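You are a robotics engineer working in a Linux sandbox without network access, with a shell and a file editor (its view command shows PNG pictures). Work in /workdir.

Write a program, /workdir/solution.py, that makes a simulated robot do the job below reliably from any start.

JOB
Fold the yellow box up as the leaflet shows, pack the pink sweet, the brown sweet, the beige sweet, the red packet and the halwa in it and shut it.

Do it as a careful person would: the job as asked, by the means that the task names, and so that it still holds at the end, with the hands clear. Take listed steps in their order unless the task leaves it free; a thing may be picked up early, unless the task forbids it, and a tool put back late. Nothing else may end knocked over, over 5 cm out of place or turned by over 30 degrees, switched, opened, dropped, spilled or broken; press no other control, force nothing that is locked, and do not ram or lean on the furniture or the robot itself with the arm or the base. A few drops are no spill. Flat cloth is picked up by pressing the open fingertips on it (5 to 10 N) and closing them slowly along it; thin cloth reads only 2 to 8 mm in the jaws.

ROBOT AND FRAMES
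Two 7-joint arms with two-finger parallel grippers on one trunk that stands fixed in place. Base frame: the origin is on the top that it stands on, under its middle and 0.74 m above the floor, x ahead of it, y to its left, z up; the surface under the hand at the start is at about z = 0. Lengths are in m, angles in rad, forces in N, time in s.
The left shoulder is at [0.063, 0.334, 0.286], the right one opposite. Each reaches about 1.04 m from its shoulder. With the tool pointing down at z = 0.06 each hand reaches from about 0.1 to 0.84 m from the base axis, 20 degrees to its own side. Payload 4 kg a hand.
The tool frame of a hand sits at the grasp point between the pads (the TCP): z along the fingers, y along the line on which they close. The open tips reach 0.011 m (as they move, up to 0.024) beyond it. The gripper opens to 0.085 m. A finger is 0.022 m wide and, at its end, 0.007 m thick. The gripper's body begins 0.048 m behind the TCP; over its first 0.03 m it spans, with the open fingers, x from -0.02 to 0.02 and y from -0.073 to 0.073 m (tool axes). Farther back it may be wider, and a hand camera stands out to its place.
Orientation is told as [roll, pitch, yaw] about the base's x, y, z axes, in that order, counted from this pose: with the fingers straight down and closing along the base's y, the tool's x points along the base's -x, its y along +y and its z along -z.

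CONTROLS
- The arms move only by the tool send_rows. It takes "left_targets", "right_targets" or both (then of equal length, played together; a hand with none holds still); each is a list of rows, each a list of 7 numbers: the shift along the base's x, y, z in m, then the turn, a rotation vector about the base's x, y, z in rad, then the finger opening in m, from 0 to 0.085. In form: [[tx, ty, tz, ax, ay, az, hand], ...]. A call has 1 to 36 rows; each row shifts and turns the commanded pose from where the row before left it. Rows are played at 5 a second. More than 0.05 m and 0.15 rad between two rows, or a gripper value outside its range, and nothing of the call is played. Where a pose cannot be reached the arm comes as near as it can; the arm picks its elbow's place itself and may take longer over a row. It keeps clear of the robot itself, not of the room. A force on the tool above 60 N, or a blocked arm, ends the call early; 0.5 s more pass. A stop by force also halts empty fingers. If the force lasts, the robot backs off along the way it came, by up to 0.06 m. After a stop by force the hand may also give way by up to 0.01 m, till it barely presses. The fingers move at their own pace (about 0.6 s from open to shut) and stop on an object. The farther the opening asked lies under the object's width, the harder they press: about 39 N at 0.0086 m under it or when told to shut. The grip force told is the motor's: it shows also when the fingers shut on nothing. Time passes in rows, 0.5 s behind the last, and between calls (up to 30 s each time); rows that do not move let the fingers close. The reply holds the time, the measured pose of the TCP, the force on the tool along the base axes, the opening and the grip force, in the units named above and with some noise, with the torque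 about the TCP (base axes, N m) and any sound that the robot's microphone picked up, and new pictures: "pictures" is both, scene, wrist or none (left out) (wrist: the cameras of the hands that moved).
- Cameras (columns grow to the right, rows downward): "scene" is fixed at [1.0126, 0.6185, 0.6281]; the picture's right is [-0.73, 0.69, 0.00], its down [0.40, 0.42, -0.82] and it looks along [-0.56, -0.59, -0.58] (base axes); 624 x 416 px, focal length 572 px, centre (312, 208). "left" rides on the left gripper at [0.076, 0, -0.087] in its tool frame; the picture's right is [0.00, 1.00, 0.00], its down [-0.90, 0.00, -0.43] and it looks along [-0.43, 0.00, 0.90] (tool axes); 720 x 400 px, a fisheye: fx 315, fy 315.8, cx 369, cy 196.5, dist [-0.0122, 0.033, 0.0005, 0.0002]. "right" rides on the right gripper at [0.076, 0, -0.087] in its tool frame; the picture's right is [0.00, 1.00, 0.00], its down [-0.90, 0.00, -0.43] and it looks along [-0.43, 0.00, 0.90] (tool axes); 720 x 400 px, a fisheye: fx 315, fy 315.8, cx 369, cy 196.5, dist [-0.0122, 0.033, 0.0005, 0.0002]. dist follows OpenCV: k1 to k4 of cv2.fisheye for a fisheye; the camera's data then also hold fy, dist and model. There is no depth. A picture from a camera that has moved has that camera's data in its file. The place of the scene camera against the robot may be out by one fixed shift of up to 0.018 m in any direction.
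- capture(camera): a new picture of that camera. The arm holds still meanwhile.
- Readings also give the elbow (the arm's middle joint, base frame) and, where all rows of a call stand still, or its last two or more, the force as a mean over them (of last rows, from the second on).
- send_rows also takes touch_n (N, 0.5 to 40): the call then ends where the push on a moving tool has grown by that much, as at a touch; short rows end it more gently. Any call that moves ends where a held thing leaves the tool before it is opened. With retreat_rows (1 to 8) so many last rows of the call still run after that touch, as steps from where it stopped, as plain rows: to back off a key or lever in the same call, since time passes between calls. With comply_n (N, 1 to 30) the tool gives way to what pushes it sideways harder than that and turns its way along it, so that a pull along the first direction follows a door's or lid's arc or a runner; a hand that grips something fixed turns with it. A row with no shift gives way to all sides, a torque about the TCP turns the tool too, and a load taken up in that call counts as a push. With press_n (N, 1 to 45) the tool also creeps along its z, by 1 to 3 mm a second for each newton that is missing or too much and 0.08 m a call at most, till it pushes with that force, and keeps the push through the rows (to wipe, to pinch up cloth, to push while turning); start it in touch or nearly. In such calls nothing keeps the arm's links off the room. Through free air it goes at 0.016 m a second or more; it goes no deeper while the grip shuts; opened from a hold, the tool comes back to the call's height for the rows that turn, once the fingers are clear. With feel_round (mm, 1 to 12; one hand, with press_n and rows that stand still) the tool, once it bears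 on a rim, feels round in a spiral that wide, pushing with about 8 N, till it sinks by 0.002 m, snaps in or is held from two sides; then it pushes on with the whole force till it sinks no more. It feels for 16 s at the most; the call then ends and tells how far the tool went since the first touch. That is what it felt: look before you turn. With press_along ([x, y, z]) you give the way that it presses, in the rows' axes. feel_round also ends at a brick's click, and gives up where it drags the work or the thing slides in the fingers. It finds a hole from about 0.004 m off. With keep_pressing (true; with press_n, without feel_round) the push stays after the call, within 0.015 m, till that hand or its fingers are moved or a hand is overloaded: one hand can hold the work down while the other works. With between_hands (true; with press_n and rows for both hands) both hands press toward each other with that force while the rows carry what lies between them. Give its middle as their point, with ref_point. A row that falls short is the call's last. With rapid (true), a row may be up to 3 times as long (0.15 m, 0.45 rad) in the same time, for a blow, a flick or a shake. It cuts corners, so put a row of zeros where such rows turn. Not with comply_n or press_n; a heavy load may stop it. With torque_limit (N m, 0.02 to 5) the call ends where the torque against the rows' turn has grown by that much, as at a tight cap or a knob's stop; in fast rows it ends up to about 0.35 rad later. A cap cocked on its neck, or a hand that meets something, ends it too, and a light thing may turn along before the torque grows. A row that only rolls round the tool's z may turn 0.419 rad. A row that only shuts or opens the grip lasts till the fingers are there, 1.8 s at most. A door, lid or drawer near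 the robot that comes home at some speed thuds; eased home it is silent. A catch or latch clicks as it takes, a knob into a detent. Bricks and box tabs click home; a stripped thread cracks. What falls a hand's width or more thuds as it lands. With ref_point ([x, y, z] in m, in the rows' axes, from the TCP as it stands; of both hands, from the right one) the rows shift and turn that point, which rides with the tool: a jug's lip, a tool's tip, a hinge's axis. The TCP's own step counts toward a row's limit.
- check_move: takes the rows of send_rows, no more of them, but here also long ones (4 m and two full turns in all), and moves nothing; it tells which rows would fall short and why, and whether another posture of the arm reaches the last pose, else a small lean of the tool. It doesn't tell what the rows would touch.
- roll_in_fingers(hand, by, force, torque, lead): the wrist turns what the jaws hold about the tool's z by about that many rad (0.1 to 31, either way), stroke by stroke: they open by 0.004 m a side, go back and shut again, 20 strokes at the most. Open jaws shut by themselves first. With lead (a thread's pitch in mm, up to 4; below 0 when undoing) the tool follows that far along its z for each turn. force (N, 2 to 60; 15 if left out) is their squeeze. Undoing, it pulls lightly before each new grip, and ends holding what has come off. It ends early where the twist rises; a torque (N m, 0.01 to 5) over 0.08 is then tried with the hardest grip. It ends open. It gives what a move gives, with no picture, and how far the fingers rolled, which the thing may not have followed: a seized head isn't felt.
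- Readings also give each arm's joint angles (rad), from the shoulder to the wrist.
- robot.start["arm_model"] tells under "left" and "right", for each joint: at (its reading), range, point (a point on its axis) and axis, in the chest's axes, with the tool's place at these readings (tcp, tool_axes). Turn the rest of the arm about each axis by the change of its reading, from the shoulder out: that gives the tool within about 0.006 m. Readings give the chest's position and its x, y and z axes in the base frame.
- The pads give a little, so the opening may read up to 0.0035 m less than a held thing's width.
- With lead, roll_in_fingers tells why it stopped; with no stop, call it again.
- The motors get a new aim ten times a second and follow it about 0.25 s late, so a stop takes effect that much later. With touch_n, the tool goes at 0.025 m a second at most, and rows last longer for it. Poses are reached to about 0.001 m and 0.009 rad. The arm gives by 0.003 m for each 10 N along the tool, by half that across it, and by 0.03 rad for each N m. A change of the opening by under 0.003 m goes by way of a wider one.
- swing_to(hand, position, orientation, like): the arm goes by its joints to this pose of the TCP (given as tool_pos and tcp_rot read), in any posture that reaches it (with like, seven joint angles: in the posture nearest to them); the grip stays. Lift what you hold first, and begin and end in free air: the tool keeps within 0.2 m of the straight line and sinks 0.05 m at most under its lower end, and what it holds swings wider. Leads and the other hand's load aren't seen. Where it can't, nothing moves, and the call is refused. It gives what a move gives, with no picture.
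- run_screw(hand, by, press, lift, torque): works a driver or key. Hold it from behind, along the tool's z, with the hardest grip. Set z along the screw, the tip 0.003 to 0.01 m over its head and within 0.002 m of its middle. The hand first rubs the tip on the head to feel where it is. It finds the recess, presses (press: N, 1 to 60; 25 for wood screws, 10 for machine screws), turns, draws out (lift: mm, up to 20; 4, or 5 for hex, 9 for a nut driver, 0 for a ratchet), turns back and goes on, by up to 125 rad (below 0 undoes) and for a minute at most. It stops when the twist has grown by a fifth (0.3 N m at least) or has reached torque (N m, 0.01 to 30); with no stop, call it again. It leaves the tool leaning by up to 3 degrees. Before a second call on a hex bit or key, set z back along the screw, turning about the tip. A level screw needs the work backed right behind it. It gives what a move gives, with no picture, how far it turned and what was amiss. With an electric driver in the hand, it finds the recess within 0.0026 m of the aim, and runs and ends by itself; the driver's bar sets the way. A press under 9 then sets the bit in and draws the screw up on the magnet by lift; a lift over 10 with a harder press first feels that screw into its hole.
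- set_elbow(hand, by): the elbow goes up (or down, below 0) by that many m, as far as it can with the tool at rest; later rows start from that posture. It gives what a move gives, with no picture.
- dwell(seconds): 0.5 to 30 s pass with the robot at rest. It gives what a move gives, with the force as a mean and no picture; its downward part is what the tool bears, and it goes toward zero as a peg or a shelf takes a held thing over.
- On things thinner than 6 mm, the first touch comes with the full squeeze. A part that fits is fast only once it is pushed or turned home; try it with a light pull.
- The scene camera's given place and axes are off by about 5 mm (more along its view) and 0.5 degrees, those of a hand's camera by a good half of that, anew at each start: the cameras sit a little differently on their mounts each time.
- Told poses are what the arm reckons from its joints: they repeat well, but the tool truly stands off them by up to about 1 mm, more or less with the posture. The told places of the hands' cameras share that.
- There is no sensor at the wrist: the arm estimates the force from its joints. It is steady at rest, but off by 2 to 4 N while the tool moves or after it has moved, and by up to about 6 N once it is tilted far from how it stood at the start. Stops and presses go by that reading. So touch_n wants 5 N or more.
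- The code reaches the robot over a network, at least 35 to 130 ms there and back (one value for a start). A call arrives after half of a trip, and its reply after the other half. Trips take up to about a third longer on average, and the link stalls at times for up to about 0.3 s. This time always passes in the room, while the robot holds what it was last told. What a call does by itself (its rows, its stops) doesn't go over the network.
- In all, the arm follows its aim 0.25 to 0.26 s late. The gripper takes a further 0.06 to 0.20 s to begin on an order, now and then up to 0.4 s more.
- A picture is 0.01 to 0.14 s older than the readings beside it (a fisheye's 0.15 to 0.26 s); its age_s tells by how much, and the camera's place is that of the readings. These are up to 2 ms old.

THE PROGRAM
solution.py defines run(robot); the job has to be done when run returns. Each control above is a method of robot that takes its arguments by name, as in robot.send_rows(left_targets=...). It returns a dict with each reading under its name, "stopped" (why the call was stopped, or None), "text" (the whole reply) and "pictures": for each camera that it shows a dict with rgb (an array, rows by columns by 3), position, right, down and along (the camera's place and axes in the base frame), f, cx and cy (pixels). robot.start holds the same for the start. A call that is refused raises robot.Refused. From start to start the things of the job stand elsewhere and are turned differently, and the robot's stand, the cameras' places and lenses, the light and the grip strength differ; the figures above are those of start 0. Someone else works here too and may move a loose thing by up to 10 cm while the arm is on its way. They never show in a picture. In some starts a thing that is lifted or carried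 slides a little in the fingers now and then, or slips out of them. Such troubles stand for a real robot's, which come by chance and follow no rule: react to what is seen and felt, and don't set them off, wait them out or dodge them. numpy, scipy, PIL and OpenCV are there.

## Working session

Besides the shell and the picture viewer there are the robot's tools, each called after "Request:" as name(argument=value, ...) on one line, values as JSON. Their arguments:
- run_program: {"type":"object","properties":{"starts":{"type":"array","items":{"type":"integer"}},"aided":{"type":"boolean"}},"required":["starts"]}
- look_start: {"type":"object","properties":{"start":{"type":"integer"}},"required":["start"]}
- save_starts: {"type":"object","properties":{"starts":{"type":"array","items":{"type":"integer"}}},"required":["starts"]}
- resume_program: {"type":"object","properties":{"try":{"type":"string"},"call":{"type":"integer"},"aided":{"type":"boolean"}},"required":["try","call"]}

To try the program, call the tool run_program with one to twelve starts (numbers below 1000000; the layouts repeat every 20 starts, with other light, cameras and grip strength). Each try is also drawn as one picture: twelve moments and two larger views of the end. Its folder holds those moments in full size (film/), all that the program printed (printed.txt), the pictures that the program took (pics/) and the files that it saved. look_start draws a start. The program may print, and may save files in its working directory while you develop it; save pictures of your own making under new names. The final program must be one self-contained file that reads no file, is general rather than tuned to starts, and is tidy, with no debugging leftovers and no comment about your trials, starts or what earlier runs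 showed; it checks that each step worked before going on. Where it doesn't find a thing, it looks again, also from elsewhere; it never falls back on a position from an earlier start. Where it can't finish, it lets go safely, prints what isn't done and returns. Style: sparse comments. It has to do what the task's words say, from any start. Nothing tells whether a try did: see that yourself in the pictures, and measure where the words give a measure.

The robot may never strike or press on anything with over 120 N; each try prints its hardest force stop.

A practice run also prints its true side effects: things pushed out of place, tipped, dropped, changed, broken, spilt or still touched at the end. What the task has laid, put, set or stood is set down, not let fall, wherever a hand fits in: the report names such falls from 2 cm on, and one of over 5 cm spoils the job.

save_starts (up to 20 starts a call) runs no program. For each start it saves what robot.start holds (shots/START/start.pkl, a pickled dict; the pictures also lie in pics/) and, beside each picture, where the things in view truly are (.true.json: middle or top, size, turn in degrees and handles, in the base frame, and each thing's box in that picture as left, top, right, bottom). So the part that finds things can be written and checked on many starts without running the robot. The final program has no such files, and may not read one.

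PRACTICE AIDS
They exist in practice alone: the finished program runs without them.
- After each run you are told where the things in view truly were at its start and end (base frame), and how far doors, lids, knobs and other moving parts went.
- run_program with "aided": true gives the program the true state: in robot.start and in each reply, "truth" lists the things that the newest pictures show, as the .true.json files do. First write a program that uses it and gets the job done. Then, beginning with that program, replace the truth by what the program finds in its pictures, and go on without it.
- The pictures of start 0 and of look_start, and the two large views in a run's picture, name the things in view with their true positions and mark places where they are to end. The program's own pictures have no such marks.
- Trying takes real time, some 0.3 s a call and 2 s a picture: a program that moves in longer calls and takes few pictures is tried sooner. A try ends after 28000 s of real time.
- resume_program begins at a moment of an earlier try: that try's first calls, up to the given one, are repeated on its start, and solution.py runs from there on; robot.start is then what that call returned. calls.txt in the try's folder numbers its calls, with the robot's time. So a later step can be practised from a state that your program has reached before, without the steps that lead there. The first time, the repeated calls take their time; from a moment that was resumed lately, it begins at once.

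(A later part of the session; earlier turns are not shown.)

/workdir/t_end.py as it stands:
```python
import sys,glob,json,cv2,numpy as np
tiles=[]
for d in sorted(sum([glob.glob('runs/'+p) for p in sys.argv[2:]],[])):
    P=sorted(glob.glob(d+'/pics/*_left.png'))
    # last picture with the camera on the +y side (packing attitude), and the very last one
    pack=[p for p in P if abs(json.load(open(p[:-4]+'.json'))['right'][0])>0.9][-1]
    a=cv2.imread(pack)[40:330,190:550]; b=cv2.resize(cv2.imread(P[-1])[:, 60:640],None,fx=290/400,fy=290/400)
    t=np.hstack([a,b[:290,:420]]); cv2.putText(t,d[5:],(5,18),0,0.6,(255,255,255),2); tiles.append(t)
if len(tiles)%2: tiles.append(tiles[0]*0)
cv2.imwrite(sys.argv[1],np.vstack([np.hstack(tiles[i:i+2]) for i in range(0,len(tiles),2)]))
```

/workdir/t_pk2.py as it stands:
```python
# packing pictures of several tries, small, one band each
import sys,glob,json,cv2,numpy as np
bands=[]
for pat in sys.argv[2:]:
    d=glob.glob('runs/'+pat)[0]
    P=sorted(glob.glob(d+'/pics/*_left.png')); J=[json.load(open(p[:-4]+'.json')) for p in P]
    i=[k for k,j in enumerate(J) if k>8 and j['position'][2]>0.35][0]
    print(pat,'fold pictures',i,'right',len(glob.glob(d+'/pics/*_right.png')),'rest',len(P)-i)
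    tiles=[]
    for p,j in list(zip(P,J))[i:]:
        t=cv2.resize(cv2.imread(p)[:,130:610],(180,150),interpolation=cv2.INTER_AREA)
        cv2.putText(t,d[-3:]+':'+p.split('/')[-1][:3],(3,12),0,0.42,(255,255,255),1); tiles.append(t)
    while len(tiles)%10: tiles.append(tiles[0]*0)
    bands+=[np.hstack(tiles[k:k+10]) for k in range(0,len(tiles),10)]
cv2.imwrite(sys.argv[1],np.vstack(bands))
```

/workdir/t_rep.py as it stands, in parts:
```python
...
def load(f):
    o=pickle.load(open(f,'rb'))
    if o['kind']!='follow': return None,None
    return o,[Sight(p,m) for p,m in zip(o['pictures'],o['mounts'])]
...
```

Request:
run_program(starts=[160,161,162,163,164,165,166,167,168,169])

```text
start 160: the program ran to its end; ended at 655 s after 288 calls; force stops 0; side effects: none; picture: runs/061_start160/film.png
truly, at the start (base frame, m): yellow box middle [0.544, -0.019, 0.002], turned -167.0 degrees; sweet middle [0.582, 0.283, 0.014], turned -177.0 degrees; yellow box inside top [0.544, -0.02, 0.003], turned -167.0 degrees; sweet middle [0.487, 0.277, 0.014], turned -177.0 degrees; sweet middle [0.392, 0.272, 0.013], turned -177.0 degrees; red packet middle [0.435, 0.357, 0.014], turned -177.0 degrees; halwa middle [0.535, 0.362, 0.015], turned 93.0 degrees; yellow box right side middle [0.426, -0.045, 0.002], turned to 0.0 degrees (shut 90.0, open 0.0); yellow box right front ear middle [0.403, 0.059, 0.002], turned to -0.0 degrees (shut 90.0, open 0.0); yellow box front wall middle [0.521, 0.084, 0.002], turned to -0.0 degrees (shut 90.0, open 0.0); yellow box right back ear middle [0.45, -0.148, 0.002], turned to 0.0 degrees (shut 90.0, open 0.0); yellow box wall top middle [0.515, 0.111, 0.002], turned to -0.0 degrees (shut 90.0,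 open 0.0); sweet box leaflet middle [0.224, -0.055, 0.133], turned 93.0 degrees; yellow box back wall middle [0.567, -0.122, 0.002], turned to -0.0 degrees (shut 90.0, open 0.0); yellow box inner wall middle [0.509, 0.137, 0.002], turned to 0.0 degrees (shut 90.0, open 0.0); yellow box left side middle [0.662, 0.008, 0.002], turned to 0.0 degrees (shut 90.0, open 0.0)
truly, at the end (base frame, m): yellow box inside top [0.577, -0.045, 0.003], turned 180.0 degrees; yellow box wall top middle [0.578, 0.035, 0.05], turned to 85.4 degrees (shut 90.0, open 0.0); yellow box front wall middle [0.578, 0.039, 0.026], turned to 89.4 degrees (shut 90.0, open 0.0); yellow box inner wall middle [0.578, 0.031, 0.026], turned to 93.7 degrees (shut 90.0, open 0.0); yellow box lid flap middle [0.578, 0.027, 0.027], turned to 86.3 degrees (shut 90.0, open 0.0); yellow box lid middle [0.577, -0.05, 0.048], turned to 93.4 degrees (shut 90.0, open 0.0); yellow box back wall middle [0.577, -0.126, 0.026], turned to 87.7 degrees (shut 90.0, open 0.0); yellow box left back ear middle [0.647, -0.122, 0.026], turned to 89.4 degrees (shut 90.0, open 0.0); yellow box right side middle [0.481, -0.043, 0.026], turned to 89.4 degrees (shut 90.0, open 0.0); yellow box left lid wing middle [0.667, -0.048, 0.03], turned to 98.5 degrees (shut 90.0, open 0.0); yellow box left side middle [0.674, -0.044, 0.026], turned to 89.4 degrees (shut 90.0, open 0.0); sweet tray middle [0.488, 0.32, 0.005], turned 93.0 degrees; sweet box leaflet middle [0.224, -0.055, 0.133], turned 93.0 degrees
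truly, parts that move: yellow box right side turns from 90 (shut) to 0 (open) degrees: 0 at the start, 0 to 155.6 on the way, 89.4 at the end; yellow box right front ear turns from 90 (shut) to 0 (open) degrees: -0 at the start, -61.6 to 145 on the way, 89.6 at the end; yellow box front wall turns from 90 (shut) to 0 (open) degrees: -0 at the start, -0.3 to 90.7 on the way, 89.4 at the end; yellow box right back ear turns from 90 (shut) to 0 (open) degrees: 0 at the start, -61.6 to 145.4 on the way, 89.4 at the end; yellow box wall top turns from 90 (shut) to 0 (open) degrees: -0 at the start, -0 to 91.3 on the way, 85.4 at the end; yellow box back wall turns from 90 (shut) to 0 (open) degrees: -0 at the start, -0.2 to 90.5 on the way, 87.7 at the end; yellow box inner wall turns from 90 (shut) to 0 (open) degrees: 0 at the start, -0.5 to 144.9 on the way, 93.7 at the end; yellow box left side turns from 90 (shut) to 0 (open) degrees: 0 at the start, 0 to 158.1 on the way, 89.4 at the end
The box is folded, packed and shut.

start 161: the program ran to its end; ended at 670 s after 287 calls; force stops 0; side effects: none; picture: runs/061_start161/film.png
truly, at the start (base frame, m): yellow box middle [0.553, -0.084, 0.002], turned -152.0 degrees; sweet middle [0.465, 0.377, 0.014], turned 179.0 degrees; yellow box inside top [0.554, -0.086, 0.003], turned -152.0 degrees; sweet middle [0.37, 0.378, 0.014], turned 179.0 degrees; sweet middle [0.275, 0.38, 0.013], turned 179.0 degrees; red packet middle [0.324, 0.461, 0.014], turned 179.0 degrees; halwa middle [0.424, 0.459, 0.015], turned 89.0 degrees; sweet box leaflet middle [0.265, -0.082, 0.133], turned 97.0 degrees; yellow box right front ear middle [0.396, -0.046, 0.002], turned to -0.0 degrees (shut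 90.0, open 0.0); yellow box inner wall middle [0.479, 0.057, 0.002], turned to -0.0 degrees (shut 90.0, open 0.0); yellow box wall top middle [0.491, 0.033, 0.002], turned to -0.0 degrees (shut 90.0, open 0.0); yellow box front wall middle [0.504, 0.009, 0.002], turned to -0.0 degrees (shut 90.0, open 0.0); sweet tray middle [0.373, 0.42, 0.005], turned 89.0 degrees; yellow box right side middle [0.446, -0.141, 0.002], turned to 0.0 degrees (shut 90.0, open 0.0); yellow box left front ear middle [0.61, 0.067, 0.002], turned to -0.0 degrees (shut 90.0, open 0.0); yellow box right back ear middle [0.496, -0.234, 0.002], turned to 0.0 degrees (shut 90.0, open 0.0)
truly, at the end (base frame, m): yellow box inside top [0.581, -0.044, 0.003], turned -179.0 degrees; yellow box wall top middle [0.58, 0.036, 0.05], turned to 83.8 degrees (shut 90.0, open 0.0); yellow box front wall middle [0.58, 0.039, 0.026], turned to 89.5 degrees (shut 90.0, open 0.0); yellow box inner wall middle [0.58, 0.033, 0.027], turned to 95.9 degrees (shut 90.0, open 0.0); yellow box lid flap middle [0.58, 0.028, 0.026], turned to 85.9 degrees (shut 90.0, open 0.0); yellow box lid middle [0.581, -0.049, 0.048], turned to 93.4 degrees (shut 90.0, open 0.0); yellow box back wall middle [0.582, -0.125, 0.026], turned to 88.1 degrees (shut 90.0, open 0.0); yellow box left back ear middle [0.652, -0.12, 0.026], turned to 89.4 degrees (shut 90.0, open 0.0); yellow box right side middle [0.484, -0.043, 0.026], turned to 89.4 degrees (shut 90.0, open 0.0); yellow box left lid wing middle [0.671, -0.045, 0.029], turned to 96.4 degrees (shut 90.0, open 0.0); yellow box left side middle [0.678, -0.041, 0.026], turned to 89.4 degrees (shut 90.0, open 0.0); sweet box leaflet middle [0.265, -0.082, 0.133], turned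 97.0 degrees; sweet tray middle [0.373, 0.42, 0.005], turned 89.0 degrees
truly, parts that move: yellow box right front ear turns from 90 (shut) to 0 (open) degrees: -0 at the start, -62.8 to 142.6 on the way, 89.6 at the end; yellow box inner wall turns from 90 (shut) to 0 (open) degrees: -0 at the start, -0.4 to 144.7 on the way, 95.9 at the end; yellow box wall top turns from 90 (shut) to 0 (open) degrees: -0 at the start, -0 to 90.9 on the way, 83.8 at the end; yellow box front wall turns from 90 (shut) to 0 (open) degrees: -0 at the start, -0.3 to 91.4 on the way, 89.5 at the end; yellow box right side turns from 90 (shut) to 0 (open) degrees: 0 at the start, 0 to 156 on the way, 89.4 at the end; yellow box left front ear turns from 90 (shut) to 0 (open) degrees: -0 at the start, -67.5 to 143.5 on the way, 89.6 at the end; yellow box right back ear turns from 90 (shut) to 0 (open) degrees: 0 at the start, -62.8 to 143.3 on the way, 89.4 at the end; yellow box back wall turns from 90 (shut) to 0 (open) degrees: -0 at the start, -0.1 to 90.5 on the way, 88.1 at the end
The box is folded, packed and shut.

start 162: the program ran to its end; ended at 696 s after 296 calls; force stops 0; side effects: none; picture: runs/061_start162/film.png
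truly, at the start (base frame, m): yellow box middle [0.575, 0.099, 0.002], turned -36.0 degrees; sweet middle [0.558, 0.49, 0.014], turned 180.0 degrees; yellow box inside top [0.576, 0.101, 0.003], turned -36.0 degrees; sweet middle [0.463, 0.49, 0.014], turned 180.0 degrees; sweet middle [0.368, 0.49, 0.013], turned 180.0 degrees; red packet middle [0.416, 0.572, 0.014], turned 180.0 degrees; halwa middle [0.516, 0.572, 0.015], turned 90.0 degrees; sweet box leaflet middle [0.268, 0.014, 0.133], turned 75.0 degrees; yellow box left front ear middle [0.414, 0.084, 0.002], turned to -0.0 degrees (shut 90.0, open 0.0); yellow box inner wall middle [0.48, -0.03, 0.002], turned to -0.0 degrees (shut 90.0, open 0.0); yellow box wall top middle [0.496, -0.008, 0.002], turned to -0.0 degrees (shut 90.0, open 0.0); yellow box front wall middle [0.512, 0.014, 0.002], turned to -0.0 degrees (shut 90.0, open 0.0); yellow box left side middle [0.477, 0.171, 0.002], turned to 0.0 degrees (shut 90.0, open 0.0); sweet tray middle [0.466, 0.532, 0.005], turned 90.0 degrees; yellow box right front ear middle [0.608, -0.058, 0.002], turned to -0.0 degrees (shut 90.0, open 0.0); yellow box left back ear middle [0.54, 0.256, 0.002], turned to 0.0 degrees (shut 90.0, open 0.0)
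truly, at the end (base frame, m): yellow box inside top [0.577, -0.053, 0.003], turned -180.0 degrees; yellow box wall top middle [0.576, 0.027, 0.05], turned to 83.9 degrees (shut 90.0, open 0.0); yellow box front wall middle [0.576, 0.031, 0.026], turned to 89.4 degrees (shut 90.0, open 0.0); yellow box inner wall middle [0.576, 0.024, 0.027], turned to 95.2 degrees (shut 90.0, open 0.0); yellow box lid flap middle [0.576, 0.02, 0.027], turned to 87.4 degrees (shut 90.0, open 0.0); yellow box lid middle [0.577, -0.057, 0.048], turned to 92.5 degrees (shut 90.0, open 0.0); yellow box back wall middle [0.577, -0.133, 0.026], turned to 88.5 degrees (shut 90.0, open 0.0); yellow box left back ear middle [0.647, -0.129, 0.026], turned to 89.5 degrees (shut 90.0, open 0.0); yellow box right side middle [0.48, -0.052, 0.026], turned to 89.3 degrees (shut 90.0, open 0.0); yellow box left lid wing middle [0.667, -0.054, 0.03], turned to 94.7 degrees (shut 90.0, open 0.0); yellow box left side middle [0.673, -0.05, 0.026], turned to 89.3 degrees (shut 90.0, open 0.0); sweet box leaflet middle [0.268, 0.014, 0.133], turned 75.0 degrees
truly, parts that move: yellow box left front ear turns from 90 (shut) to 0 (open) degrees: -0 at the start, -68.1 to 143.1 on the way, 89.6 at the end; yellow box inner wall turns from 90 (shut) to 0 (open) degrees: -0 at the start, -0.4 to 144 on the way, 95.2 at the end; yellow box wall top turns from 90 (shut) to 0 (open) degrees: -0 at the start, -0 to 91.2 on the way, 83.9 at the end; yellow box front wall turns from 90 (shut) to 0 (open) degrees: -0 at the start, -0.3 to 91.4 on the way, 89.4 at the end; yellow box left side turns from 90 (shut) to 0 (open) degrees: 0 at the start, 0 to 157.7 on the way, 89.3 at the end; yellow box right front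 ear turns from 90 (shut) to 0 (open) degrees: -0 at the start, -64.9 to 142.8 on the way, 89.6 at the end; yellow box left back ear turns from 90 (shut) to 0 (open) degrees: 0 at the start, -68.1 to 145.8 on the way, 89.5 at the end; yellow box right side turns from 90 (shut) to 0 (open) degrees: 0 at the start, 0 to 156.6 on the way, 89.3 at the end
The box is folded, packed and shut.

start 163: the program ran to its end; ended at 643 s after 271 calls; force stops 0; side effects: none; picture: runs/061_start163/film.png
truly, at the start (base frame, m): yellow box middle [0.54, -0.046, 0.002], turned 171.0 degrees; sweet middle [0.517, 0.307, 0.014], turned 154.0 degrees; yellow box inside top [0.54, -0.047, 0.003], turned 171.0 degrees; sweet middle [0.432, 0.348, 0.014], turned 154.0 degrees; sweet middle [0.347, 0.39, 0.013], turned 154.0 degrees; red packet middle [0.426, 0.443, 0.014], turned 154.0 degrees; halwa middle [0.516, 0.399, 0.015], turned 64.0 degrees; sweet box leaflet middle [0.196, -0.007, 0.133], turned 89.0 degrees; yellow box right side middle [0.421, -0.026, 0.002], turned to 0.0 degrees (shut 90.0, open 0.0); yellow box right front ear middle [0.439, 0.08, 0.002], turned to -0.0 degrees (shut 90.0, open 0.0); yellow box right back ear middle [0.404, -0.13, 0.002], turned to 0.0 degrees (shut 90.0, open 0.0); yellow box front wall middle [0.558, 0.059, 0.002], turned to -0.0 degrees (shut 90.0, open 0.0); yellow box wall top middle [0.562, 0.086, 0.002], turned to -0.0 degrees (shut 90.0, open 0.0); yellow box back wall middle [0.523, -0.15, 0.002], turned to -0.0 degrees (shut 90.0, open 0.0); sweet tray middle [0.453, 0.385, 0.005], turned 64.0 degrees; yellow box inner wall middle [0.567, 0.112, 0.002], turned to -0.0 degrees (shut 90.0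, open 0.0)
truly, at the end (base frame, m): yellow box middle [0.573, -0.044, 0.002], turned 180.0 degrees; yellow box inside top [0.573, -0.046, 0.003], turned 180.0 degrees; yellow box wall top middle [0.573, 0.035, 0.05], turned to 84.4 degrees (shut 90.0, open 0.0); yellow box front wall middle [0.573, 0.038, 0.026], turned to 89.4 degrees (shut 90.0, open 0.0); yellow box inner wall middle [0.573, 0.031, 0.027], turned to 94.8 degrees (shut 90.0, open 0.0); yellow box lid flap middle [0.573, 0.026, 0.027], turned to 85.9 degrees (shut 90.0, open 0.0); yellow box back wall middle [0.572, -0.127, 0.026], turned to 87.5 degrees (shut 90.0, open 0.0); yellow box lid middle [0.573, -0.051, 0.048], turned to 93.7 degrees (shut 90.0, open 0.0); yellow box left back ear middle [0.642, -0.123, 0.026], turned to 89.4 degrees (shut 90.0, open 0.0); yellow box right side middle [0.476, -0.043, 0.026], turned to 89.4 degrees (shut 90.0, open 0.0); yellow box left lid wing middle [0.663, -0.049, 0.03], turned to 96.0 degrees (shut 90.0, open 0.0); yellow box left side middle [0.67, -0.045, 0.026], turned to 89.4 degrees (shut 90.0, open 0.0); sweet tray middle [0.453, 0.385, 0.005], turned 64.0 degrees; sweet box leaflet middle [0.196, -0.007, 0.133], turned 89.0 degrees
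truly, parts that move: yellow box right side turns from 90 (shut) to 0 (open) degrees: 0 at the start, 0 to 156.3 on the way, 89.4 at the end; yellow box right front ear turns from 90 (shut) to 0 (open) degrees: -0 at the start, -63.8 to 143.4 on the way, 89.6 at the end; yellow box right back ear turns from 90 (shut) to 0 (open) degrees: 0 at the start, -63.8 to 143.8 on the way, 89.4 at the end; yellow box front wall turns from 90 (shut) to 0 (open) degrees: -0 at the start, -0.3 to 90.8 on the way, 89.4 at the end; yellow box wall top turns from 90 (shut) to 0 (open) degrees: -0 at the start, -0 to 90.8 on the way, 84.4 at the end; yellow box back wall turns from 90 (shut) to 0 (open) degrees: -0 at the start, -0.2 to 90.5 on the way, 87.5 at the end; yellow box inner wall turns from 90 (shut) to 0 (open) degrees: -0 at the start, -0.4 to 144.4 on the way, 94.8 at the end; yellow box lid turns from 90 (shut) to 0 (open) degrees: 0 at the start, -0.2 to 93.7 on the way, 93.7 at the end
The box is folded, packed and shut.

start 164: the program ran to its end; ended at 666 s after 282 calls; force stops 0; side effects: none; picture: runs/061_start164/film.png
truly, at the start (base frame, m): yellow box middle [0.536, -0.065, 0.002], turned -170.0 degrees; sweet middle [0.61, 0.363, 0.014], turned -126.0 degrees; yellow box inside top [0.536, -0.067, 0.003], turned -170.0 degrees; sweet middle [0.554, 0.286, 0.014], turned -126.0 degrees; sweet middle [0.499, 0.209, 0.013], turned -126.0 degrees; red packet middle [0.46, 0.296, 0.014], turned -126.0 degrees; halwa middle [0.519, 0.377, 0.015], turned 144.0 degrees; sweet box leaflet middle [0.217, -0.054, 0.133], turned 86.0 degrees; yellow box right front ear middle [0.398, 0.019, 0.002], turned to -0.0 degrees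 (shut 90.0, open 0.0); sweet tray middle [0.522, 0.313, 0.005], turned 144.0 degrees; yellow box right side middle [0.417, -0.087, 0.002], turned to 0.0 degrees (shut 90.0, open 0.0); yellow box front wall middle [0.517, 0.039, 0.002], turned to -0.0 degrees (shut 90.0, open 0.0); yellow box wall top middle [0.512, 0.066, 0.002], turned to -0.0 degrees (shut 90.0, open 0.0); yellow box inner wall middle [0.507, 0.092, 0.002], turned to 0.0 degrees (shut 90.0, open 0.0); yellow box right back ear middle [0.437, -0.19, 0.002], turned to 0.0 degrees (shut 90.0, open 0.0); yellow box back wall middle [0.555, -0.169, 0.002], turned to -0.0 degrees (shut 90.0, open 0.0)
truly, at the end (base frame, m): yellow box inside top [0.577, -0.046, 0.003], turned 180.0 degrees; yellow box wall top middle [0.578, 0.035, 0.05], turned to 82.8 degrees (shut 90.0, open 0.0); yellow box front wall middle [0.578, 0.038, 0.026], turned to 89.5 degrees (shut 90.0, open 0.0); yellow box lid flap middle [0.578, 0.027, 0.028], turned to 86.0 degrees (shut 90.0, open 0.0); yellow box inner wall middle [0.578, 0.031, 0.027], turned to 97.7 degrees (shut 90.0, open 0.0); yellow box lid middle [0.577, -0.05, 0.049], turned to 92.4 degrees (shut 90.0, open 0.0); yellow box back wall middle [0.577, -0.126, 0.026], turned to 88.3 degrees (shut 90.0, open 0.0); yellow box left back ear middle [0.646, -0.123, 0.026], turned to 89.5 degrees (shut 90.0, open 0.0); yellow box right side middle [0.48, -0.043, 0.026], turned to 89.3 degrees (shut 90.0, open 0.0); yellow box left lid wing middle [0.667, -0.048, 0.03], turned to 97.9 degrees (shut 90.0, open 0.0); yellow box left side middle [0.674, -0.045, 0.026], turned to 89.3 degrees (shut 90.0, open 0.0); sweet tray middle [0.522, 0.313, 0.005], turned 144.0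 degrees; sweet box leaflet middle [0.217, -0.054, 0.133], turned 86.0 degrees
truly, parts that move: yellow box right front ear turns from 90 (shut) to 0 (open) degrees: -0 at the start, -68 to 149.2 on the way, 89.6 at the end; yellow box right side turns from 90 (shut) to 0 (open) degrees: 0 at the start, 0 to 157.6 on the way, 89.3 at the end; yellow box front wall turns from 90 (shut) to 0 (open) degrees: -0 at the start, -0.3 to 91.3 on the way, 89.5 at the end; yellow box wall top turns from 90 (shut) to 0 (open) degrees: -0 at the start, -0 to 90.8 on the way, 82.8 at the end; yellow box inner wall turns from 90 (shut) to 0 (open) degrees: 0 at the start, 0 to 149.1 on the way, 97.7 at the end; yellow box right back ear turns from 90 (shut) to 0 (open) degrees: 0 at the start, -68 to 145.7 on the way, 89.5 at the end; yellow box back wall turns from 90 (shut) to 0 (open) degrees: -0 at the start, -0.1 to 90.5 on the way, 88.3 at the end; yellow box lid turns from 90 (shut) to 0 (open) degrees: 0 at the start, -0.2 to 92.4 on the way, 92.4 at the end
The box is folded, packed and shut.

start 165: the program ran to its end; ended at 659 s after 277 calls; force stops 0; side effects: none; picture: runs/061_start165/film.png
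truly, at the start (base frame, m): yellow box middle [0.546, -0.129, 0.002], turned 171.0 degrees; sweet middle [0.453, 0.347, 0.014], turned -25.0 degrees; yellow box inside top [0.545, -0.13, 0.003], turned 171.0 degrees; sweet middle [0.539, 0.307, 0.014], turned -25.0 degrees; sweet middle [0.626, 0.268, 0.013], turned -25.0 degrees; red packet middle [0.548, 0.213, 0.014], turned -25.0 degrees; halwa middle [0.457, 0.255, 0.015], turned -115.0 degrees; yellow box front wall middle [0.563, -0.024, 0.002], turned to -0.0 degrees (shut 90.0, open 0.0); yellow box wall top middle [0.567, 0.003, 0.002], turned to -0.0 degrees (shut 90.0, open 0.0); yellow box right side middle [0.427, -0.109, 0.002], turned to 0.0 degrees (shut 90.0, open 0.0); yellow box inner wall middle [0.571, 0.029, 0.002], turned to 0.0 degrees (shut 90.0, open 0.0); yellow box right front ear middle [0.444, -0.003, 0.002], turned to -0.0 degrees (shut 90.0, open 0.0); yellow box left side middle [0.665, -0.148, 0.002], turned to 0.0 degrees (shut 90.0, open 0.0); yellow box back wall middle [0.529, -0.233, 0.002], turned to -0.0 degrees (shut 90.0, open 0.0); yellow box left front ear middle [0.682, -0.042, 0.002], turned to -0.0 degrees (shut 90.0, open 0.0); sweet box leaflet middle [0.285, -0.135, 0.133], turned 87.0 degrees
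truly, at the end (base frame, m): yellow box inside top [0.572, -0.048, 0.003], turned -180.0 degrees; yellow box wall top middle [0.571, 0.032, 0.05], turned to 83.7 degrees (shut 90.0, open 0.0); yellow box front wall middle [0.571, 0.035, 0.026], turned to 89.5 degrees (shut 90.0, open 0.0); yellow box inner wall middle [0.571, 0.028, 0.027], turned to 96.4 degrees (shut 90.0, open 0.0); yellow box lid flap middle [0.571, 0.024, 0.025], turned to 85.6 degrees (shut 90.0, open 0.0); yellow box back wall middle [0.572, -0.129, 0.026], turned to 88.5 degrees (shut 90.0, open 0.0); yellow box lid middle [0.572, -0.053, 0.047], turned to 93.3 degrees (shut 90.0, open 0.0); yellow box left back ear middle [0.641, -0.125, 0.026], turned to 89.5 degrees (shut 90.0, open 0.0); yellow box right side middle [0.475, -0.047, 0.026], turned to 89.4 degrees (shut 90.0, open 0.0); yellow box left lid wing middle [0.662, -0.05, 0.029], turned to 95.8 degrees (shut 90.0, open 0.0); yellow box left side middle [0.668, -0.047, 0.026], turned to 89.4 degrees (shut 90.0, open 0.0); sweet tray middle [0.519, 0.27, 0.005], turned -115.0 degrees; sweet box leaflet middle [0.285, -0.135, 0.133], turned 87.0 degrees
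truly, parts that move: yellow box front wall turns from 90 (shut) to 0 (open) degrees: -0 at the start, -0.3 to 90.7 on the way, 89.5 at the end; yellow box wall top turns from 90 (shut) to 0 (open) degrees: -0 at the start, -0 to 91.3 on the way, 83.7 at the end; yellow box right side turns from 90 (shut) to 0 (open) degrees: 0 at the start, 0 to 156.1 on the way, 89.4 at the end; yellow box inner wall turns from 90 (shut) to 0 (open) degrees: 0 at the start, -0.2 to 143.7 on the way, 96.4 at the end; yellow box right front ear turns from 90 (shut) to 0 (open) degrees: -0 at the start, -63.2 to 144.1 on the way, 89.6 at the end; yellow box left side turns from 90 (shut) to 0 (open) degrees: 0 at the start, 0 to 157.7 on the way, 89.4 at the end; yellow box back wall turns from 90 (shut) to 0 (open) degrees: -0 at the start, -0.9 to 90.5 on the way, 88.5 at the end; yellow box left front ear turns from 90 (shut) to 0 (open) degrees: -0 at the start, -68.1 to 144.4 on the way, 89.6 at the end
The box is folded, packed and shut.

start 166: the program ran to its end; ended at 639 s after 266 calls; force stops 0; side effects: none; picture: runs/061_start166/film.png
truly, at the start (base frame, m): yellow box middle [0.54, -0.09, 0.002], turned -170.0 degrees; sweet middle [0.55, 0.163, 0.014], turned 104.0 degrees; yellow box inside top [0.54, -0.091, 0.003], turned -170.0 degrees; sweet middle [0.527, 0.255, 0.014], turned 104.0 degrees; sweet middle [0.503, 0.347, 0.013], turned 104.0 degrees; red packet middle [0.594, 0.321, 0.014], turned 104.0 degrees; halwa middle [0.619, 0.224, 0.015], turned 14.0 degrees; yellow box right side middle [0.421, -0.11, 0.002], turned to 0.0 degrees (shut 90.0, open 0.0); yellow box right front ear middle [0.403, -0.004, 0.002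], turned to -0.0 degrees (shut 90.0, open 0.0); yellow box right back ear middle [0.439, -0.214, 0.002], turned to 0.0 degrees (shut 90.0, open 0.0); sweet box leaflet middle [0.235, -0.19, 0.133], turned 92.0 degrees; yellow box front wall middle [0.522, 0.015, 0.002], turned to -0.0 degrees (shut 90.0, open 0.0); yellow box back wall middle [0.558, -0.194, 0.002], turned to -0.0 degrees (shut 90.0, open 0.0); yellow box wall top middle [0.518, 0.042, 0.002], turned to -0.0 degrees (shut 90.0, open 0.0); yellow box inner wall middle [0.513, 0.068, 0.002], turned to -0.0 degrees (shut 90.0, open 0.0); yellow box left side middle [0.659, -0.069, 0.002], turned to 0.0 degrees (shut 90.0, open 0.0)
truly, at the end (base frame, m): yellow box inside top [0.578, -0.047, 0.003], turned -180.0 degrees; yellow box wall top middle [0.577, 0.033, 0.05], turned to 82.5 degrees (shut 90.0, open 0.0); yellow box front wall middle [0.577, 0.037, 0.026], turned to 89.5 degrees (shut 90.0, open 0.0); yellow box inner wall middle [0.577, 0.03, 0.027], turned to 97.3 degrees (shut 90.0, open 0.0); yellow box lid flap middle [0.577, 0.026, 0.025], turned to 87.6 degrees (shut 90.0, open 0.0); yellow box lid middle [0.578, -0.05, 0.047], turned to 91.8 degrees (shut 90.0, open 0.0); yellow box back wall middle [0.578, -0.127, 0.026], turned to 90.0 degrees (shut 90.0, open 0.0); yellow box left back ear middle [0.648, -0.123, 0.026], turned to 89.6 degrees (shut 90.0, open 0.0); yellow box right side middle [0.481, -0.046, 0.026], turned to 89.3 degrees (shut 90.0, open 0.0); yellow box left lid wing middle [0.668, -0.047, 0.029], turned to 96.5 degrees (shut 90.0, open 0.0); yellow box left side middle [0.674, -0.045, 0.026], turned to 89.3 degrees (shut 90.0, open 0.0); sweet tray middle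 [0.568, 0.263, 0.005], turned 14.0 degrees; sweet box leaflet middle [0.235, -0.19, 0.133], turned 92.0 degrees
truly, parts that move: yellow box right side turns from 90 (shut) to 0 (open) degrees: 0 at the start, 0 to 155.9 on the way, 89.3 at the end; yellow box right front ear turns from 90 (shut) to 0 (open) degrees: -0 at the start, -62.4 to 144.2 on the way, 89.6 at the end; yellow box right back ear turns from 90 (shut) to 0 (open) degrees: 0 at the start, -62.3 to 145.4 on the way, 89.6 at the end; yellow box front wall turns from 90 (shut) to 0 (open) degrees: -0 at the start, -0.3 to 91.5 on the way, 89.5 at the end; yellow box back wall turns from 90 (shut) to 0 (open) degrees: -0 at the start, -0.1 to 90.5 on the way, 90 at the end; yellow box wall top turns from 90 (shut) to 0 (open) degrees: -0 at the start, -0 to 91 on the way, 82.5 at the end; yellow box inner wall turns from 90 (shut) to 0 (open) degrees: -0 at the start, -0.5 to 145.1 on the way, 97.3 at the end; yellow box left side turns from 90 (shut) to 0 (open) degrees: 0 at the start, 0 to 157.8 on the way, 89.3 at the end
The box is folded, packed and shut.

start 167: the program ran to its end; ended at 640 s after 267 calls; force stops 0; side effects: none; picture: runs/061_start167/film.png
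truly, at the start (base frame, m): yellow box middle [0.607, -0.142, 0.002], turned -172.0 degrees; sweet middle [0.489, 0.341, 0.014], turned -10.0 degrees; yellow box inside top [0.607, -0.144, 0.003], turned -172.0 degrees; sweet middle [0.582, 0.325, 0.014], turned -10.0 degrees; sweet middle [0.676, 0.308, 0.013], turned -10.0 degrees; red packet middle [0.614, 0.236, 0.014], turned -10.0 degrees; halwa middle [0.516, 0.253, 0.015], turned -100.0 degrees; yellow box right front ear middle [0.473, -0.052, 0.002], turned to -0.0 degrees (shut 90.0, open 0.0); yellow box right side middle [0.487, -0.158, 0.002], turned to 0.0 degrees (shut 90.0, open 0.0); sweet box leaflet middle [0.27, -0.172, 0.133], turned 101.0 degrees; yellow box wall top middle [0.589, -0.01, 0.002], turned to -0.0 degrees (shut 90.0, open 0.0); yellow box front wall middle [0.593, -0.037, 0.002], turned to -0.0 degrees (shut 90.0, open 0.0); yellow box inner wall middle [0.586, 0.016, 0.002], turned to -0.0 degrees (shut 90.0, open 0.0); yellow box right back ear middle [0.502, -0.262, 0.002], turned to 0.0 degrees (shut 90.0, open 0.0); sweet tray middle [0.572, 0.284, 0.005], turned -100.0 degrees; yellow box left front ear middle [0.712, -0.02, 0.002], turned to -0.0 degrees (shut 90.0, open 0.0)
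truly, at the end (base frame, m): yellow box inside top [0.576, -0.046, 0.003], turned 179.0 degrees; yellow box wall top middle [0.577, 0.034, 0.05], turned to 83.7 degrees (shut 90.0, open 0.0); yellow box front wall middle [0.577, 0.037, 0.026], turned to 89.4 degrees (shut 90.0, open 0.0); yellow box inner wall middle [0.576, 0.03, 0.027], turned to 95.5 degrees (shut 90.0, open 0.0); yellow box lid flap middle [0.576, 0.027, 0.026], turned to 88.5 degrees (shut 90.0, open 0.0); yellow box lid middle [0.576, -0.049, 0.047], turned to 91.6 degrees (shut 90.0, open 0.0); yellow box back wall middle [0.575, -0.126, 0.026], turned to 90.0 degrees (shut 90.0, open 0.0); yellow box left back ear middle [0.645, -0.124, 0.026], turned to 89.6 degrees (shut 90.0, open 0.0); yellow box right side middle [0.479, -0.043, 0.026], turned to 89.3 degrees (shut 90.0, open 0.0); yellow box left lid wing middle [0.665, -0.048, 0.029], turned to 97.4 degrees (shut 90.0, open 0.0); yellow box left side middle [0.672, -0.046, 0.026], turned to 89.3 degrees (shut 90.0, open 0.0); sweet tray middle [0.572, 0.284, 0.005], turned -100.0 degrees; sweet box leaflet middle [0.27, -0.172, 0.133], turned 101.0 degrees
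truly, parts that move: yellow box right front ear turns from 90 (shut) to 0 (open) degrees: -0 at the start, -64.2 to 146.4 on the way, 89.6 at the end; yellow box right side turns from 90 (shut) to 0 (open) degrees: 0 at the start, 0 to 156.4 on the way, 89.3 at the end; yellow box wall top turns from 90 (shut) to 0 (open) degrees: -0 at the start, -0 to 90.5 on the way, 83.7 at the end; yellow box front wall turns from 90 (shut) to 0 (open) degrees: -0 at the start, -0.3 to 90.6 on the way, 89.4 at the end; yellow box inner wall turns from 90 (shut) to 0 (open) degrees: -0 at the start, -0.3 to 142.5 on the way, 95.5 at the end; yellow box right back ear turns from 90 (shut) to 0 (open) degrees: 0 at the start, -64.2 to 144.9 on the way, 89.6 at the end; yellow box left front ear turns from 90 (shut) to 0 (open) degrees: -0 at the start, -68.5 to 146.3 on the way, 89.6 at the end; yellow box back wall turns from 90 (shut) to 0 (open) degrees: -0 at the start, -0.2 to 90.5 on the way, 90 at the end
The box is folded, packed and shut.

start 168: the program ran to its end; ended at 647 s after 275 calls; force stops 0; side effects: none; picture: runs/061_start168/film.png
truly, at the start (base frame, m): yellow box middle [0.551, 0.004, 0.002], turned -151.0 degrees; sweet middle [0.476, 0.461, 0.014], turned -76.0 degrees; yellow box inside top [0.552, 0.003, 0.003], turned -151.0 degrees; sweet middle [0.498, 0.368, 0.014], turned -76.0 degrees; sweet middle [0.52, 0.276, 0.013], turned -76.0 degrees; red packet middle [0.429, 0.303, 0.014], turned -76.0 degrees; halwa middle [0.406, 0.401, 0.015], turned -166.0 degrees; sweet box leaflet middle [0.259, -0.05, 0.133], turned 97.0 degrees; yellow box right front ear middle [0.393, 0.041, 0.002], turned to -0.0 degrees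 (shut 90.0, open 0.0); yellow box right side middle [0.445, -0.054, 0.002], turned to 0.0 degrees (shut 90.0, open 0.0); yellow box wall top middle [0.487, 0.121, 0.002], turned to -0.0 degrees (shut 90.0, open 0.0); yellow box front wall middle [0.5, 0.097, 0.002], turned to -0.0 degrees (shut 90.0, open 0.0); yellow box inner wall middle [0.474, 0.145, 0.002], turned to -0.0 degrees (shut 90.0, open 0.0); sweet tray middle [0.456, 0.361, 0.005], turned -166.0 degrees; yellow box right back ear middle [0.496, -0.146, 0.002], turned to 0.0 degrees (shut 90.0, open 0.0); yellow box left front ear middle [0.605, 0.156, 0.002], turned to -0.0 degrees (shut 90.0, open 0.0)
truly, at the end (base frame, m): yellow box inside top [0.579, -0.045, 0.003], turned 180.0 degrees; yellow box wall top middle [0.579, 0.035, 0.05], turned to 84.2 degrees (shut 90.0, open 0.0); yellow box front wall middle [0.579, 0.039, 0.026], turned to 89.4 degrees (shut 90.0, open 0.0); yellow box inner wall middle [0.579, 0.032, 0.027], turned to 94.9 degrees (shut 90.0, open 0.0); yellow box lid flap middle [0.579, 0.027, 0.026], turned to 85.8 degrees (shut 90.0, open 0.0); yellow box lid middle [0.579, -0.05, 0.048], turned to 93.9 degrees (shut 90.0, open 0.0); yellow box back wall middle [0.578, -0.126, 0.026], turned to 87.5 degrees (shut 90.0, open 0.0); yellow box left back ear middle [0.648, -0.122, 0.026], turned to 89.4 degrees (shut 90.0, open 0.0); yellow box right side middle [0.482, -0.043, 0.026], turned to 89.4 degrees (shut 90.0, open 0.0); yellow box left lid wing middle [0.669, -0.048, 0.029], turned to 94.5 degrees (shut 90.0, open 0.0); yellow box left side middle [0.675, -0.043, 0.026], turned to 89.4 degrees (shut 90.0, open 0.0); sweet box leaflet middle [0.259, -0.05, 0.133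], turned 97.0 degrees; sweet tray middle [0.456, 0.361, 0.005], turned -166.0 degrees
truly, parts that move: yellow box right front ear turns from 90 (shut) to 0 (open) degrees: -0 at the start, -46.7 to 140.7 on the way, 89.6 at the end; yellow box right side turns from 90 (shut) to 0 (open) degrees: 0 at the start, 0 to 151.4 on the way, 89.4 at the end; yellow box wall top turns from 90 (shut) to 0 (open) degrees: -0 at the start, -0 to 90.4 on the way, 84.2 at the end; yellow box front wall turns from 90 (shut) to 0 (open) degrees: -0 at the start, -0.3 to 91.6 on the way, 89.4 at the end; yellow box inner wall turns from 90 (shut) to 0 (open) degrees: -0 at the start, -0.3 to 143.6 on the way, 94.9 at the end; yellow box right back ear turns from 90 (shut) to 0 (open) degrees: 0 at the start, -46.7 to 142 on the way, 89.5 at the end; yellow box left front ear turns from 90 (shut) to 0 (open) degrees: -0 at the start, -58.5 to 144.7 on the way, 89.6 at the end; yellow box right lid wing turns from 90 (shut) to 0 (open) degrees: 0 at the start, 0 to 161 on the way, 93.3 at the end
The box is folded, packed and shut.

start 169: the program ran to its end; ended at 631 s after 274 calls; force stops 0; side effects: none; picture: runs/061_start169/film.png
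truly, at the start (base frame, m): yellow box middle [0.543, -0.017, 0.002], turned -147.0 degrees; sweet middle [0.426, 0.342, 0.014], turned 73.0 degrees; yellow box inside top [0.544, -0.018, 0.003], turned -147.0 degrees; sweet middle [0.453, 0.432, 0.014], turned 73.0 degrees; sweet middle [0.481, 0.523, 0.013], turned 73.0 degrees; red packet middle [0.546, 0.453, 0.014], turned 73.0 degrees; halwa middle [0.516, 0.358, 0.015], turned -17.0 degrees; sweet box leaflet middle [0.221, 0.001, 0.133], turned 84.0 degrees; yellow box right front ear middle [0.383, 0.006, 0.002], turned to -0.0 degrees (shut 90.0, open 0.0); yellow box inner wall middle [0.455, 0.117, 0.002], turned to -0.0 degrees (shut 90.0, open 0.0); yellow box wall top middle [0.47, 0.094, 0.002], turned to -0.0 degrees (shut 90.0, open 0.0); yellow box front wall middle [0.485, 0.071, 0.002], turned to -0.0 degrees (shut 90.0, open 0.0); sweet tray middle [0.493, 0.417, 0.005], turned -17.0 degrees; yellow box right side middle [0.442, -0.083, 0.002], turned to -0.0 degrees (shut 90.0, open 0.0); yellow box left front ear middle [0.584, 0.139, 0.002], turned to -0.0 degrees (shut 90.0, open 0.0); yellow box right back ear middle [0.5, -0.171, 0.002], turned to 0.0 degrees (shut 90.0, open 0.0)
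truly, at the end (base frame, m): yellow box inside top [0.574, -0.051, 0.003], turned -180.0 degrees; yellow box wall top middle [0.574, 0.03, 0.05], turned to 84.8 degrees (shut 90.0, open 0.0); yellow box front wall middle [0.574, 0.033, 0.026], turned to 89.4 degrees (shut 90.0, open 0.0); yellow box inner wall middle [0.574, 0.026, 0.027], turned to 94.3 degrees (shut 90.0, open 0.0); yellow box lid flap middle [0.574, 0.022, 0.027], turned to 86.9 degrees (shut 90.0, open 0.0); yellow box lid middle [0.574, -0.056, 0.048], turned to 92.9 degrees (shut 90.0, open 0.0); yellow box back wall middle [0.575, -0.131, 0.026], turned to 88.0 degrees (shut 90.0, open 0.0); yellow box left back ear middle [0.645, -0.127, 0.026], turned to 89.4 degrees (shut 90.0, open 0.0); yellow box right side middle [0.478, -0.05, 0.026], turned to 89.3 degrees (shut 90.0, open 0.0); yellow box left lid wing middle [0.664, -0.052, 0.03], turned to 96.2 degrees (shut 90.0, open 0.0); yellow box left side middle [0.671, -0.048, 0.026], turned to 89.3 degrees (shut 90.0, open 0.0); sweet box leaflet middle [0.221, 0.001, 0.133], turned 84.0 degrees; sweet tray middle [0.493, 0.417, 0.005], turned -17.0 degrees
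truly, parts that move: yellow box right front ear turns from 90 (shut) to 0 (open) degrees: -0 at the start, -55.5 to 141.9 on the way, 89.6 at the end; yellow box inner wall turns from 90 (shut) to 0 (open) degrees: -0 at the start, -0.4 to 144 on the way, 94.3 at the end; yellow box wall top turns from 90 (shut) to 0 (open) degrees: -0 at the start, -0 to 90.3 on the way, 84.8 at the end; yellow box front wall turns from 90 (shut) to 0 (open) degrees: -0 at the start, -0.3 to 91.6 on the way, 89.4 at the end; yellow box right side turns from 90 (shut) to 0 (open) degrees: -0 at the start, -0 to 153.8 on the way, 89.3 at the end; yellow box left front ear turns from 90 (shut) to 0 (open) degrees: -0 at the start, -63.8 to 141.5 on the way, 89.6 at the end; yellow box right back ear turns from 90 (shut) to 0 (open) degrees: 0 at the start, -55.5 to 146.4 on the way, 89.4 at the end; yellow box right lid wing turns from 90 (shut) to 0 (open) degrees: 0 at the start, 0 to 164 on the way, 95.8 at the end
The box is folded, packed and shut.
```

```bash
cd /workdir; python3 t_end.py v/end.png '061_*'; for s in 160 161 162 163 164 165 166 167 168 169; do python3 t_pk2.py v/pk_tmp.png 061_start$s; done
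```

```text
061_start160 fold pictures 14 right 11 rest 31
061_start161 fold pictures 15 right 12 rest 30
061_start162 fold pictures 18 right 15 rest 30
061_start163 fold pictures 14 right 11 rest 27
061_start164 fold pictures 14 right 12 rest 28
061_start165 fold pictures 14 right 11 rest 28
061_start166 fold pictures 14 right 11 rest 25
061_start167 fold pictures 14 right 11 rest 25
061_start168 fold pictures 14 right 11 rest 28
061_start169 fold pictures 14 right 11 rest 27
```

View /workdir/v/end.png

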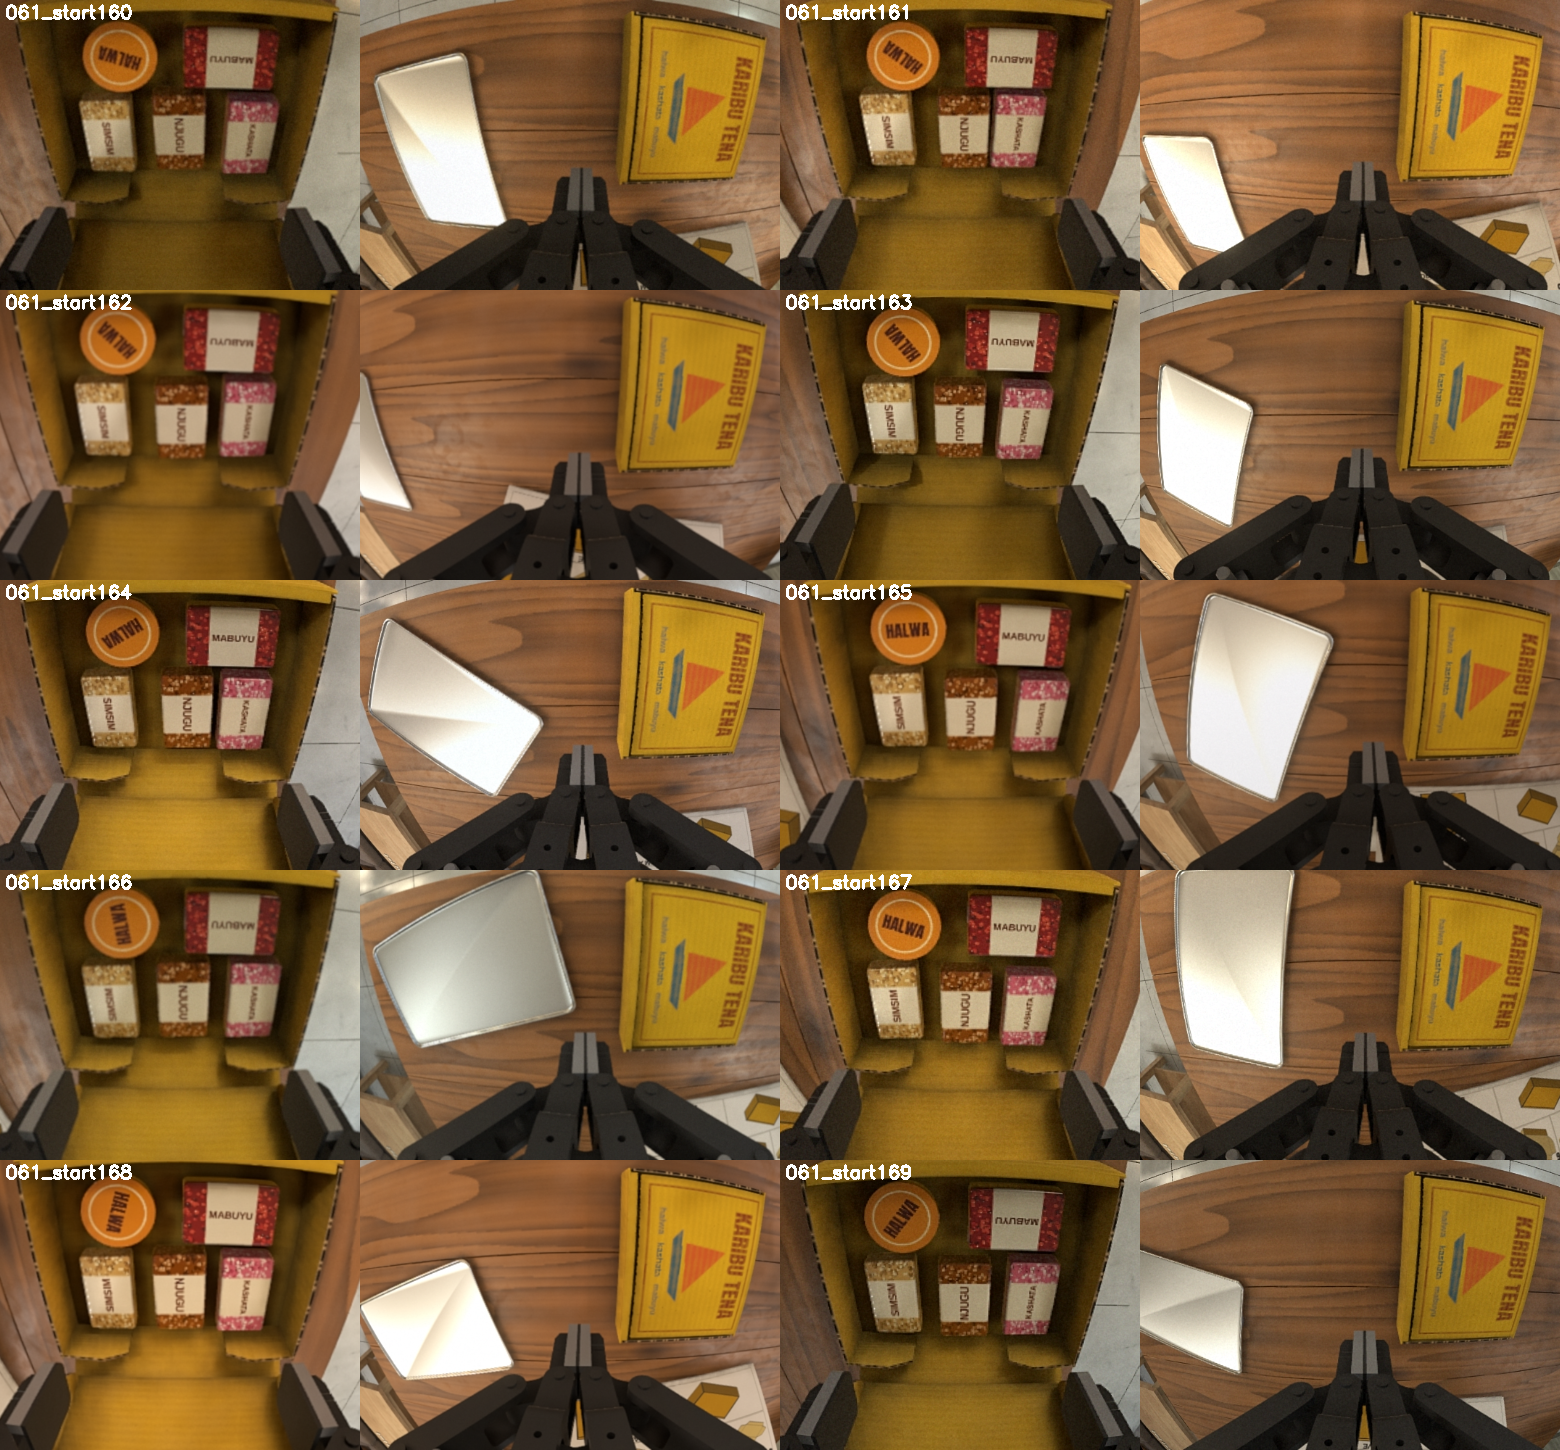

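```bash
cd /workdir && python3 t_pk2.py v/pk.png 061_start160 061_start161 061_start162 061_start164 && python3 t_pk2.py v/pk2.png 061_start165 061_start168 060_start159 061_start163 && python3 - <<'EOF'
import glob,json,numpy as np
# a slip or missed grip shows as a close look (low camera) that is not followed by a look over the box
for d in sorted(glob.glob('runs/060_*')+glob.glob('runs/061_*')):
    P=sorted(glob.glob(d+'/pics/*_left.json')); J=[json.load(open(p)) for p in P]
    i=[k for k,j in enumerate(J) if k>8 and j['position'][2]>0.35][0]
    s=''
    for j in J[i:]:
        x,y,z=j['position']
        inbox = abs(x-0.577)<0.09 and y<0.11
        s+= 'O' if z>0.35 else ('b' if inbox else ('c' if z<0.175 else 'm'))
    print(d[5:],s)
EOF
```

```text
061_start160 fold pictures 14 right 11 rest 31
061_start161 fold pictures 15 right 12 rest 30
061_start162 fold pictures 18 right 15 rest 30
061_start164 fold pictures 14 right 12 rest 28
061_start165 fold pictures 14 right 11 rest 28
061_start168 fold pictures 14 right 11 rest 28
060_start159 fold pictures 14 right 11 rest 28
061_start163 fold pictures 14 right 11 rest 27
060_start141 OmcOmcbbmcOmcbbmcbbOOmcbbmcbbbbbb
060_start150 Omcbbmcbbmcbbmcbbmcbbbbbb
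060_start151 OOmcbbmcbbmcbbmcbbmcbbbbbb
060_start152 OmcbbmcbbmOmcbbOOmcbbmcbbbbbb
060_start153 Omcbbmcbbmcbbmcbbmcbbbbbb
060_start154 OmcbbOOmcbbmcbbmcbbmcbbbbbb
060_start155 Omcbbmcbbmcbbmcbbmcbbbbbb
060_start156 Omcbbmcbbmcbbmcbbmcbbbbbb
060_start157 OOmcbbmcbbmcbbmcbbmcbbbbbb
060_start158 OOmcbbmcbbmcbbmcbbmcbbbbbb
060_start159 Omcbbmcbbmcbbmcbbmcmmcbbbbbb
061_start160 OmcOmcbbmcOmcbbmcbbmcbbmcbbbbbb
061_start161 OmcOmcbbmcbbmcbbOOmcbbmcbbbbbb
061_start162 OOmcbbmcbbmcbbmcbbmcOOmcbbbbbb
061_start163 OmcbbmcbbmcbbOOmcbbmcbbbbbb
061_start164 OmcbbmcbbmcbbmcOmcbbmcbbbbbb
061_start165 OmcbbmcbbmcbbmcbbmcOmcbbbbbb
061_start166 Obbbbmcbbmcbbmcbbmcbbbbbb
061_start167 Omcbbmcbbmcbbmcbbmcbbbbbb
061_start168 OOmcbbmcbbmmmcbbmcbbmcbbbbbb
061_start169 OmcbbOOmcbbmcbbmcbbmcbbbbbb
```

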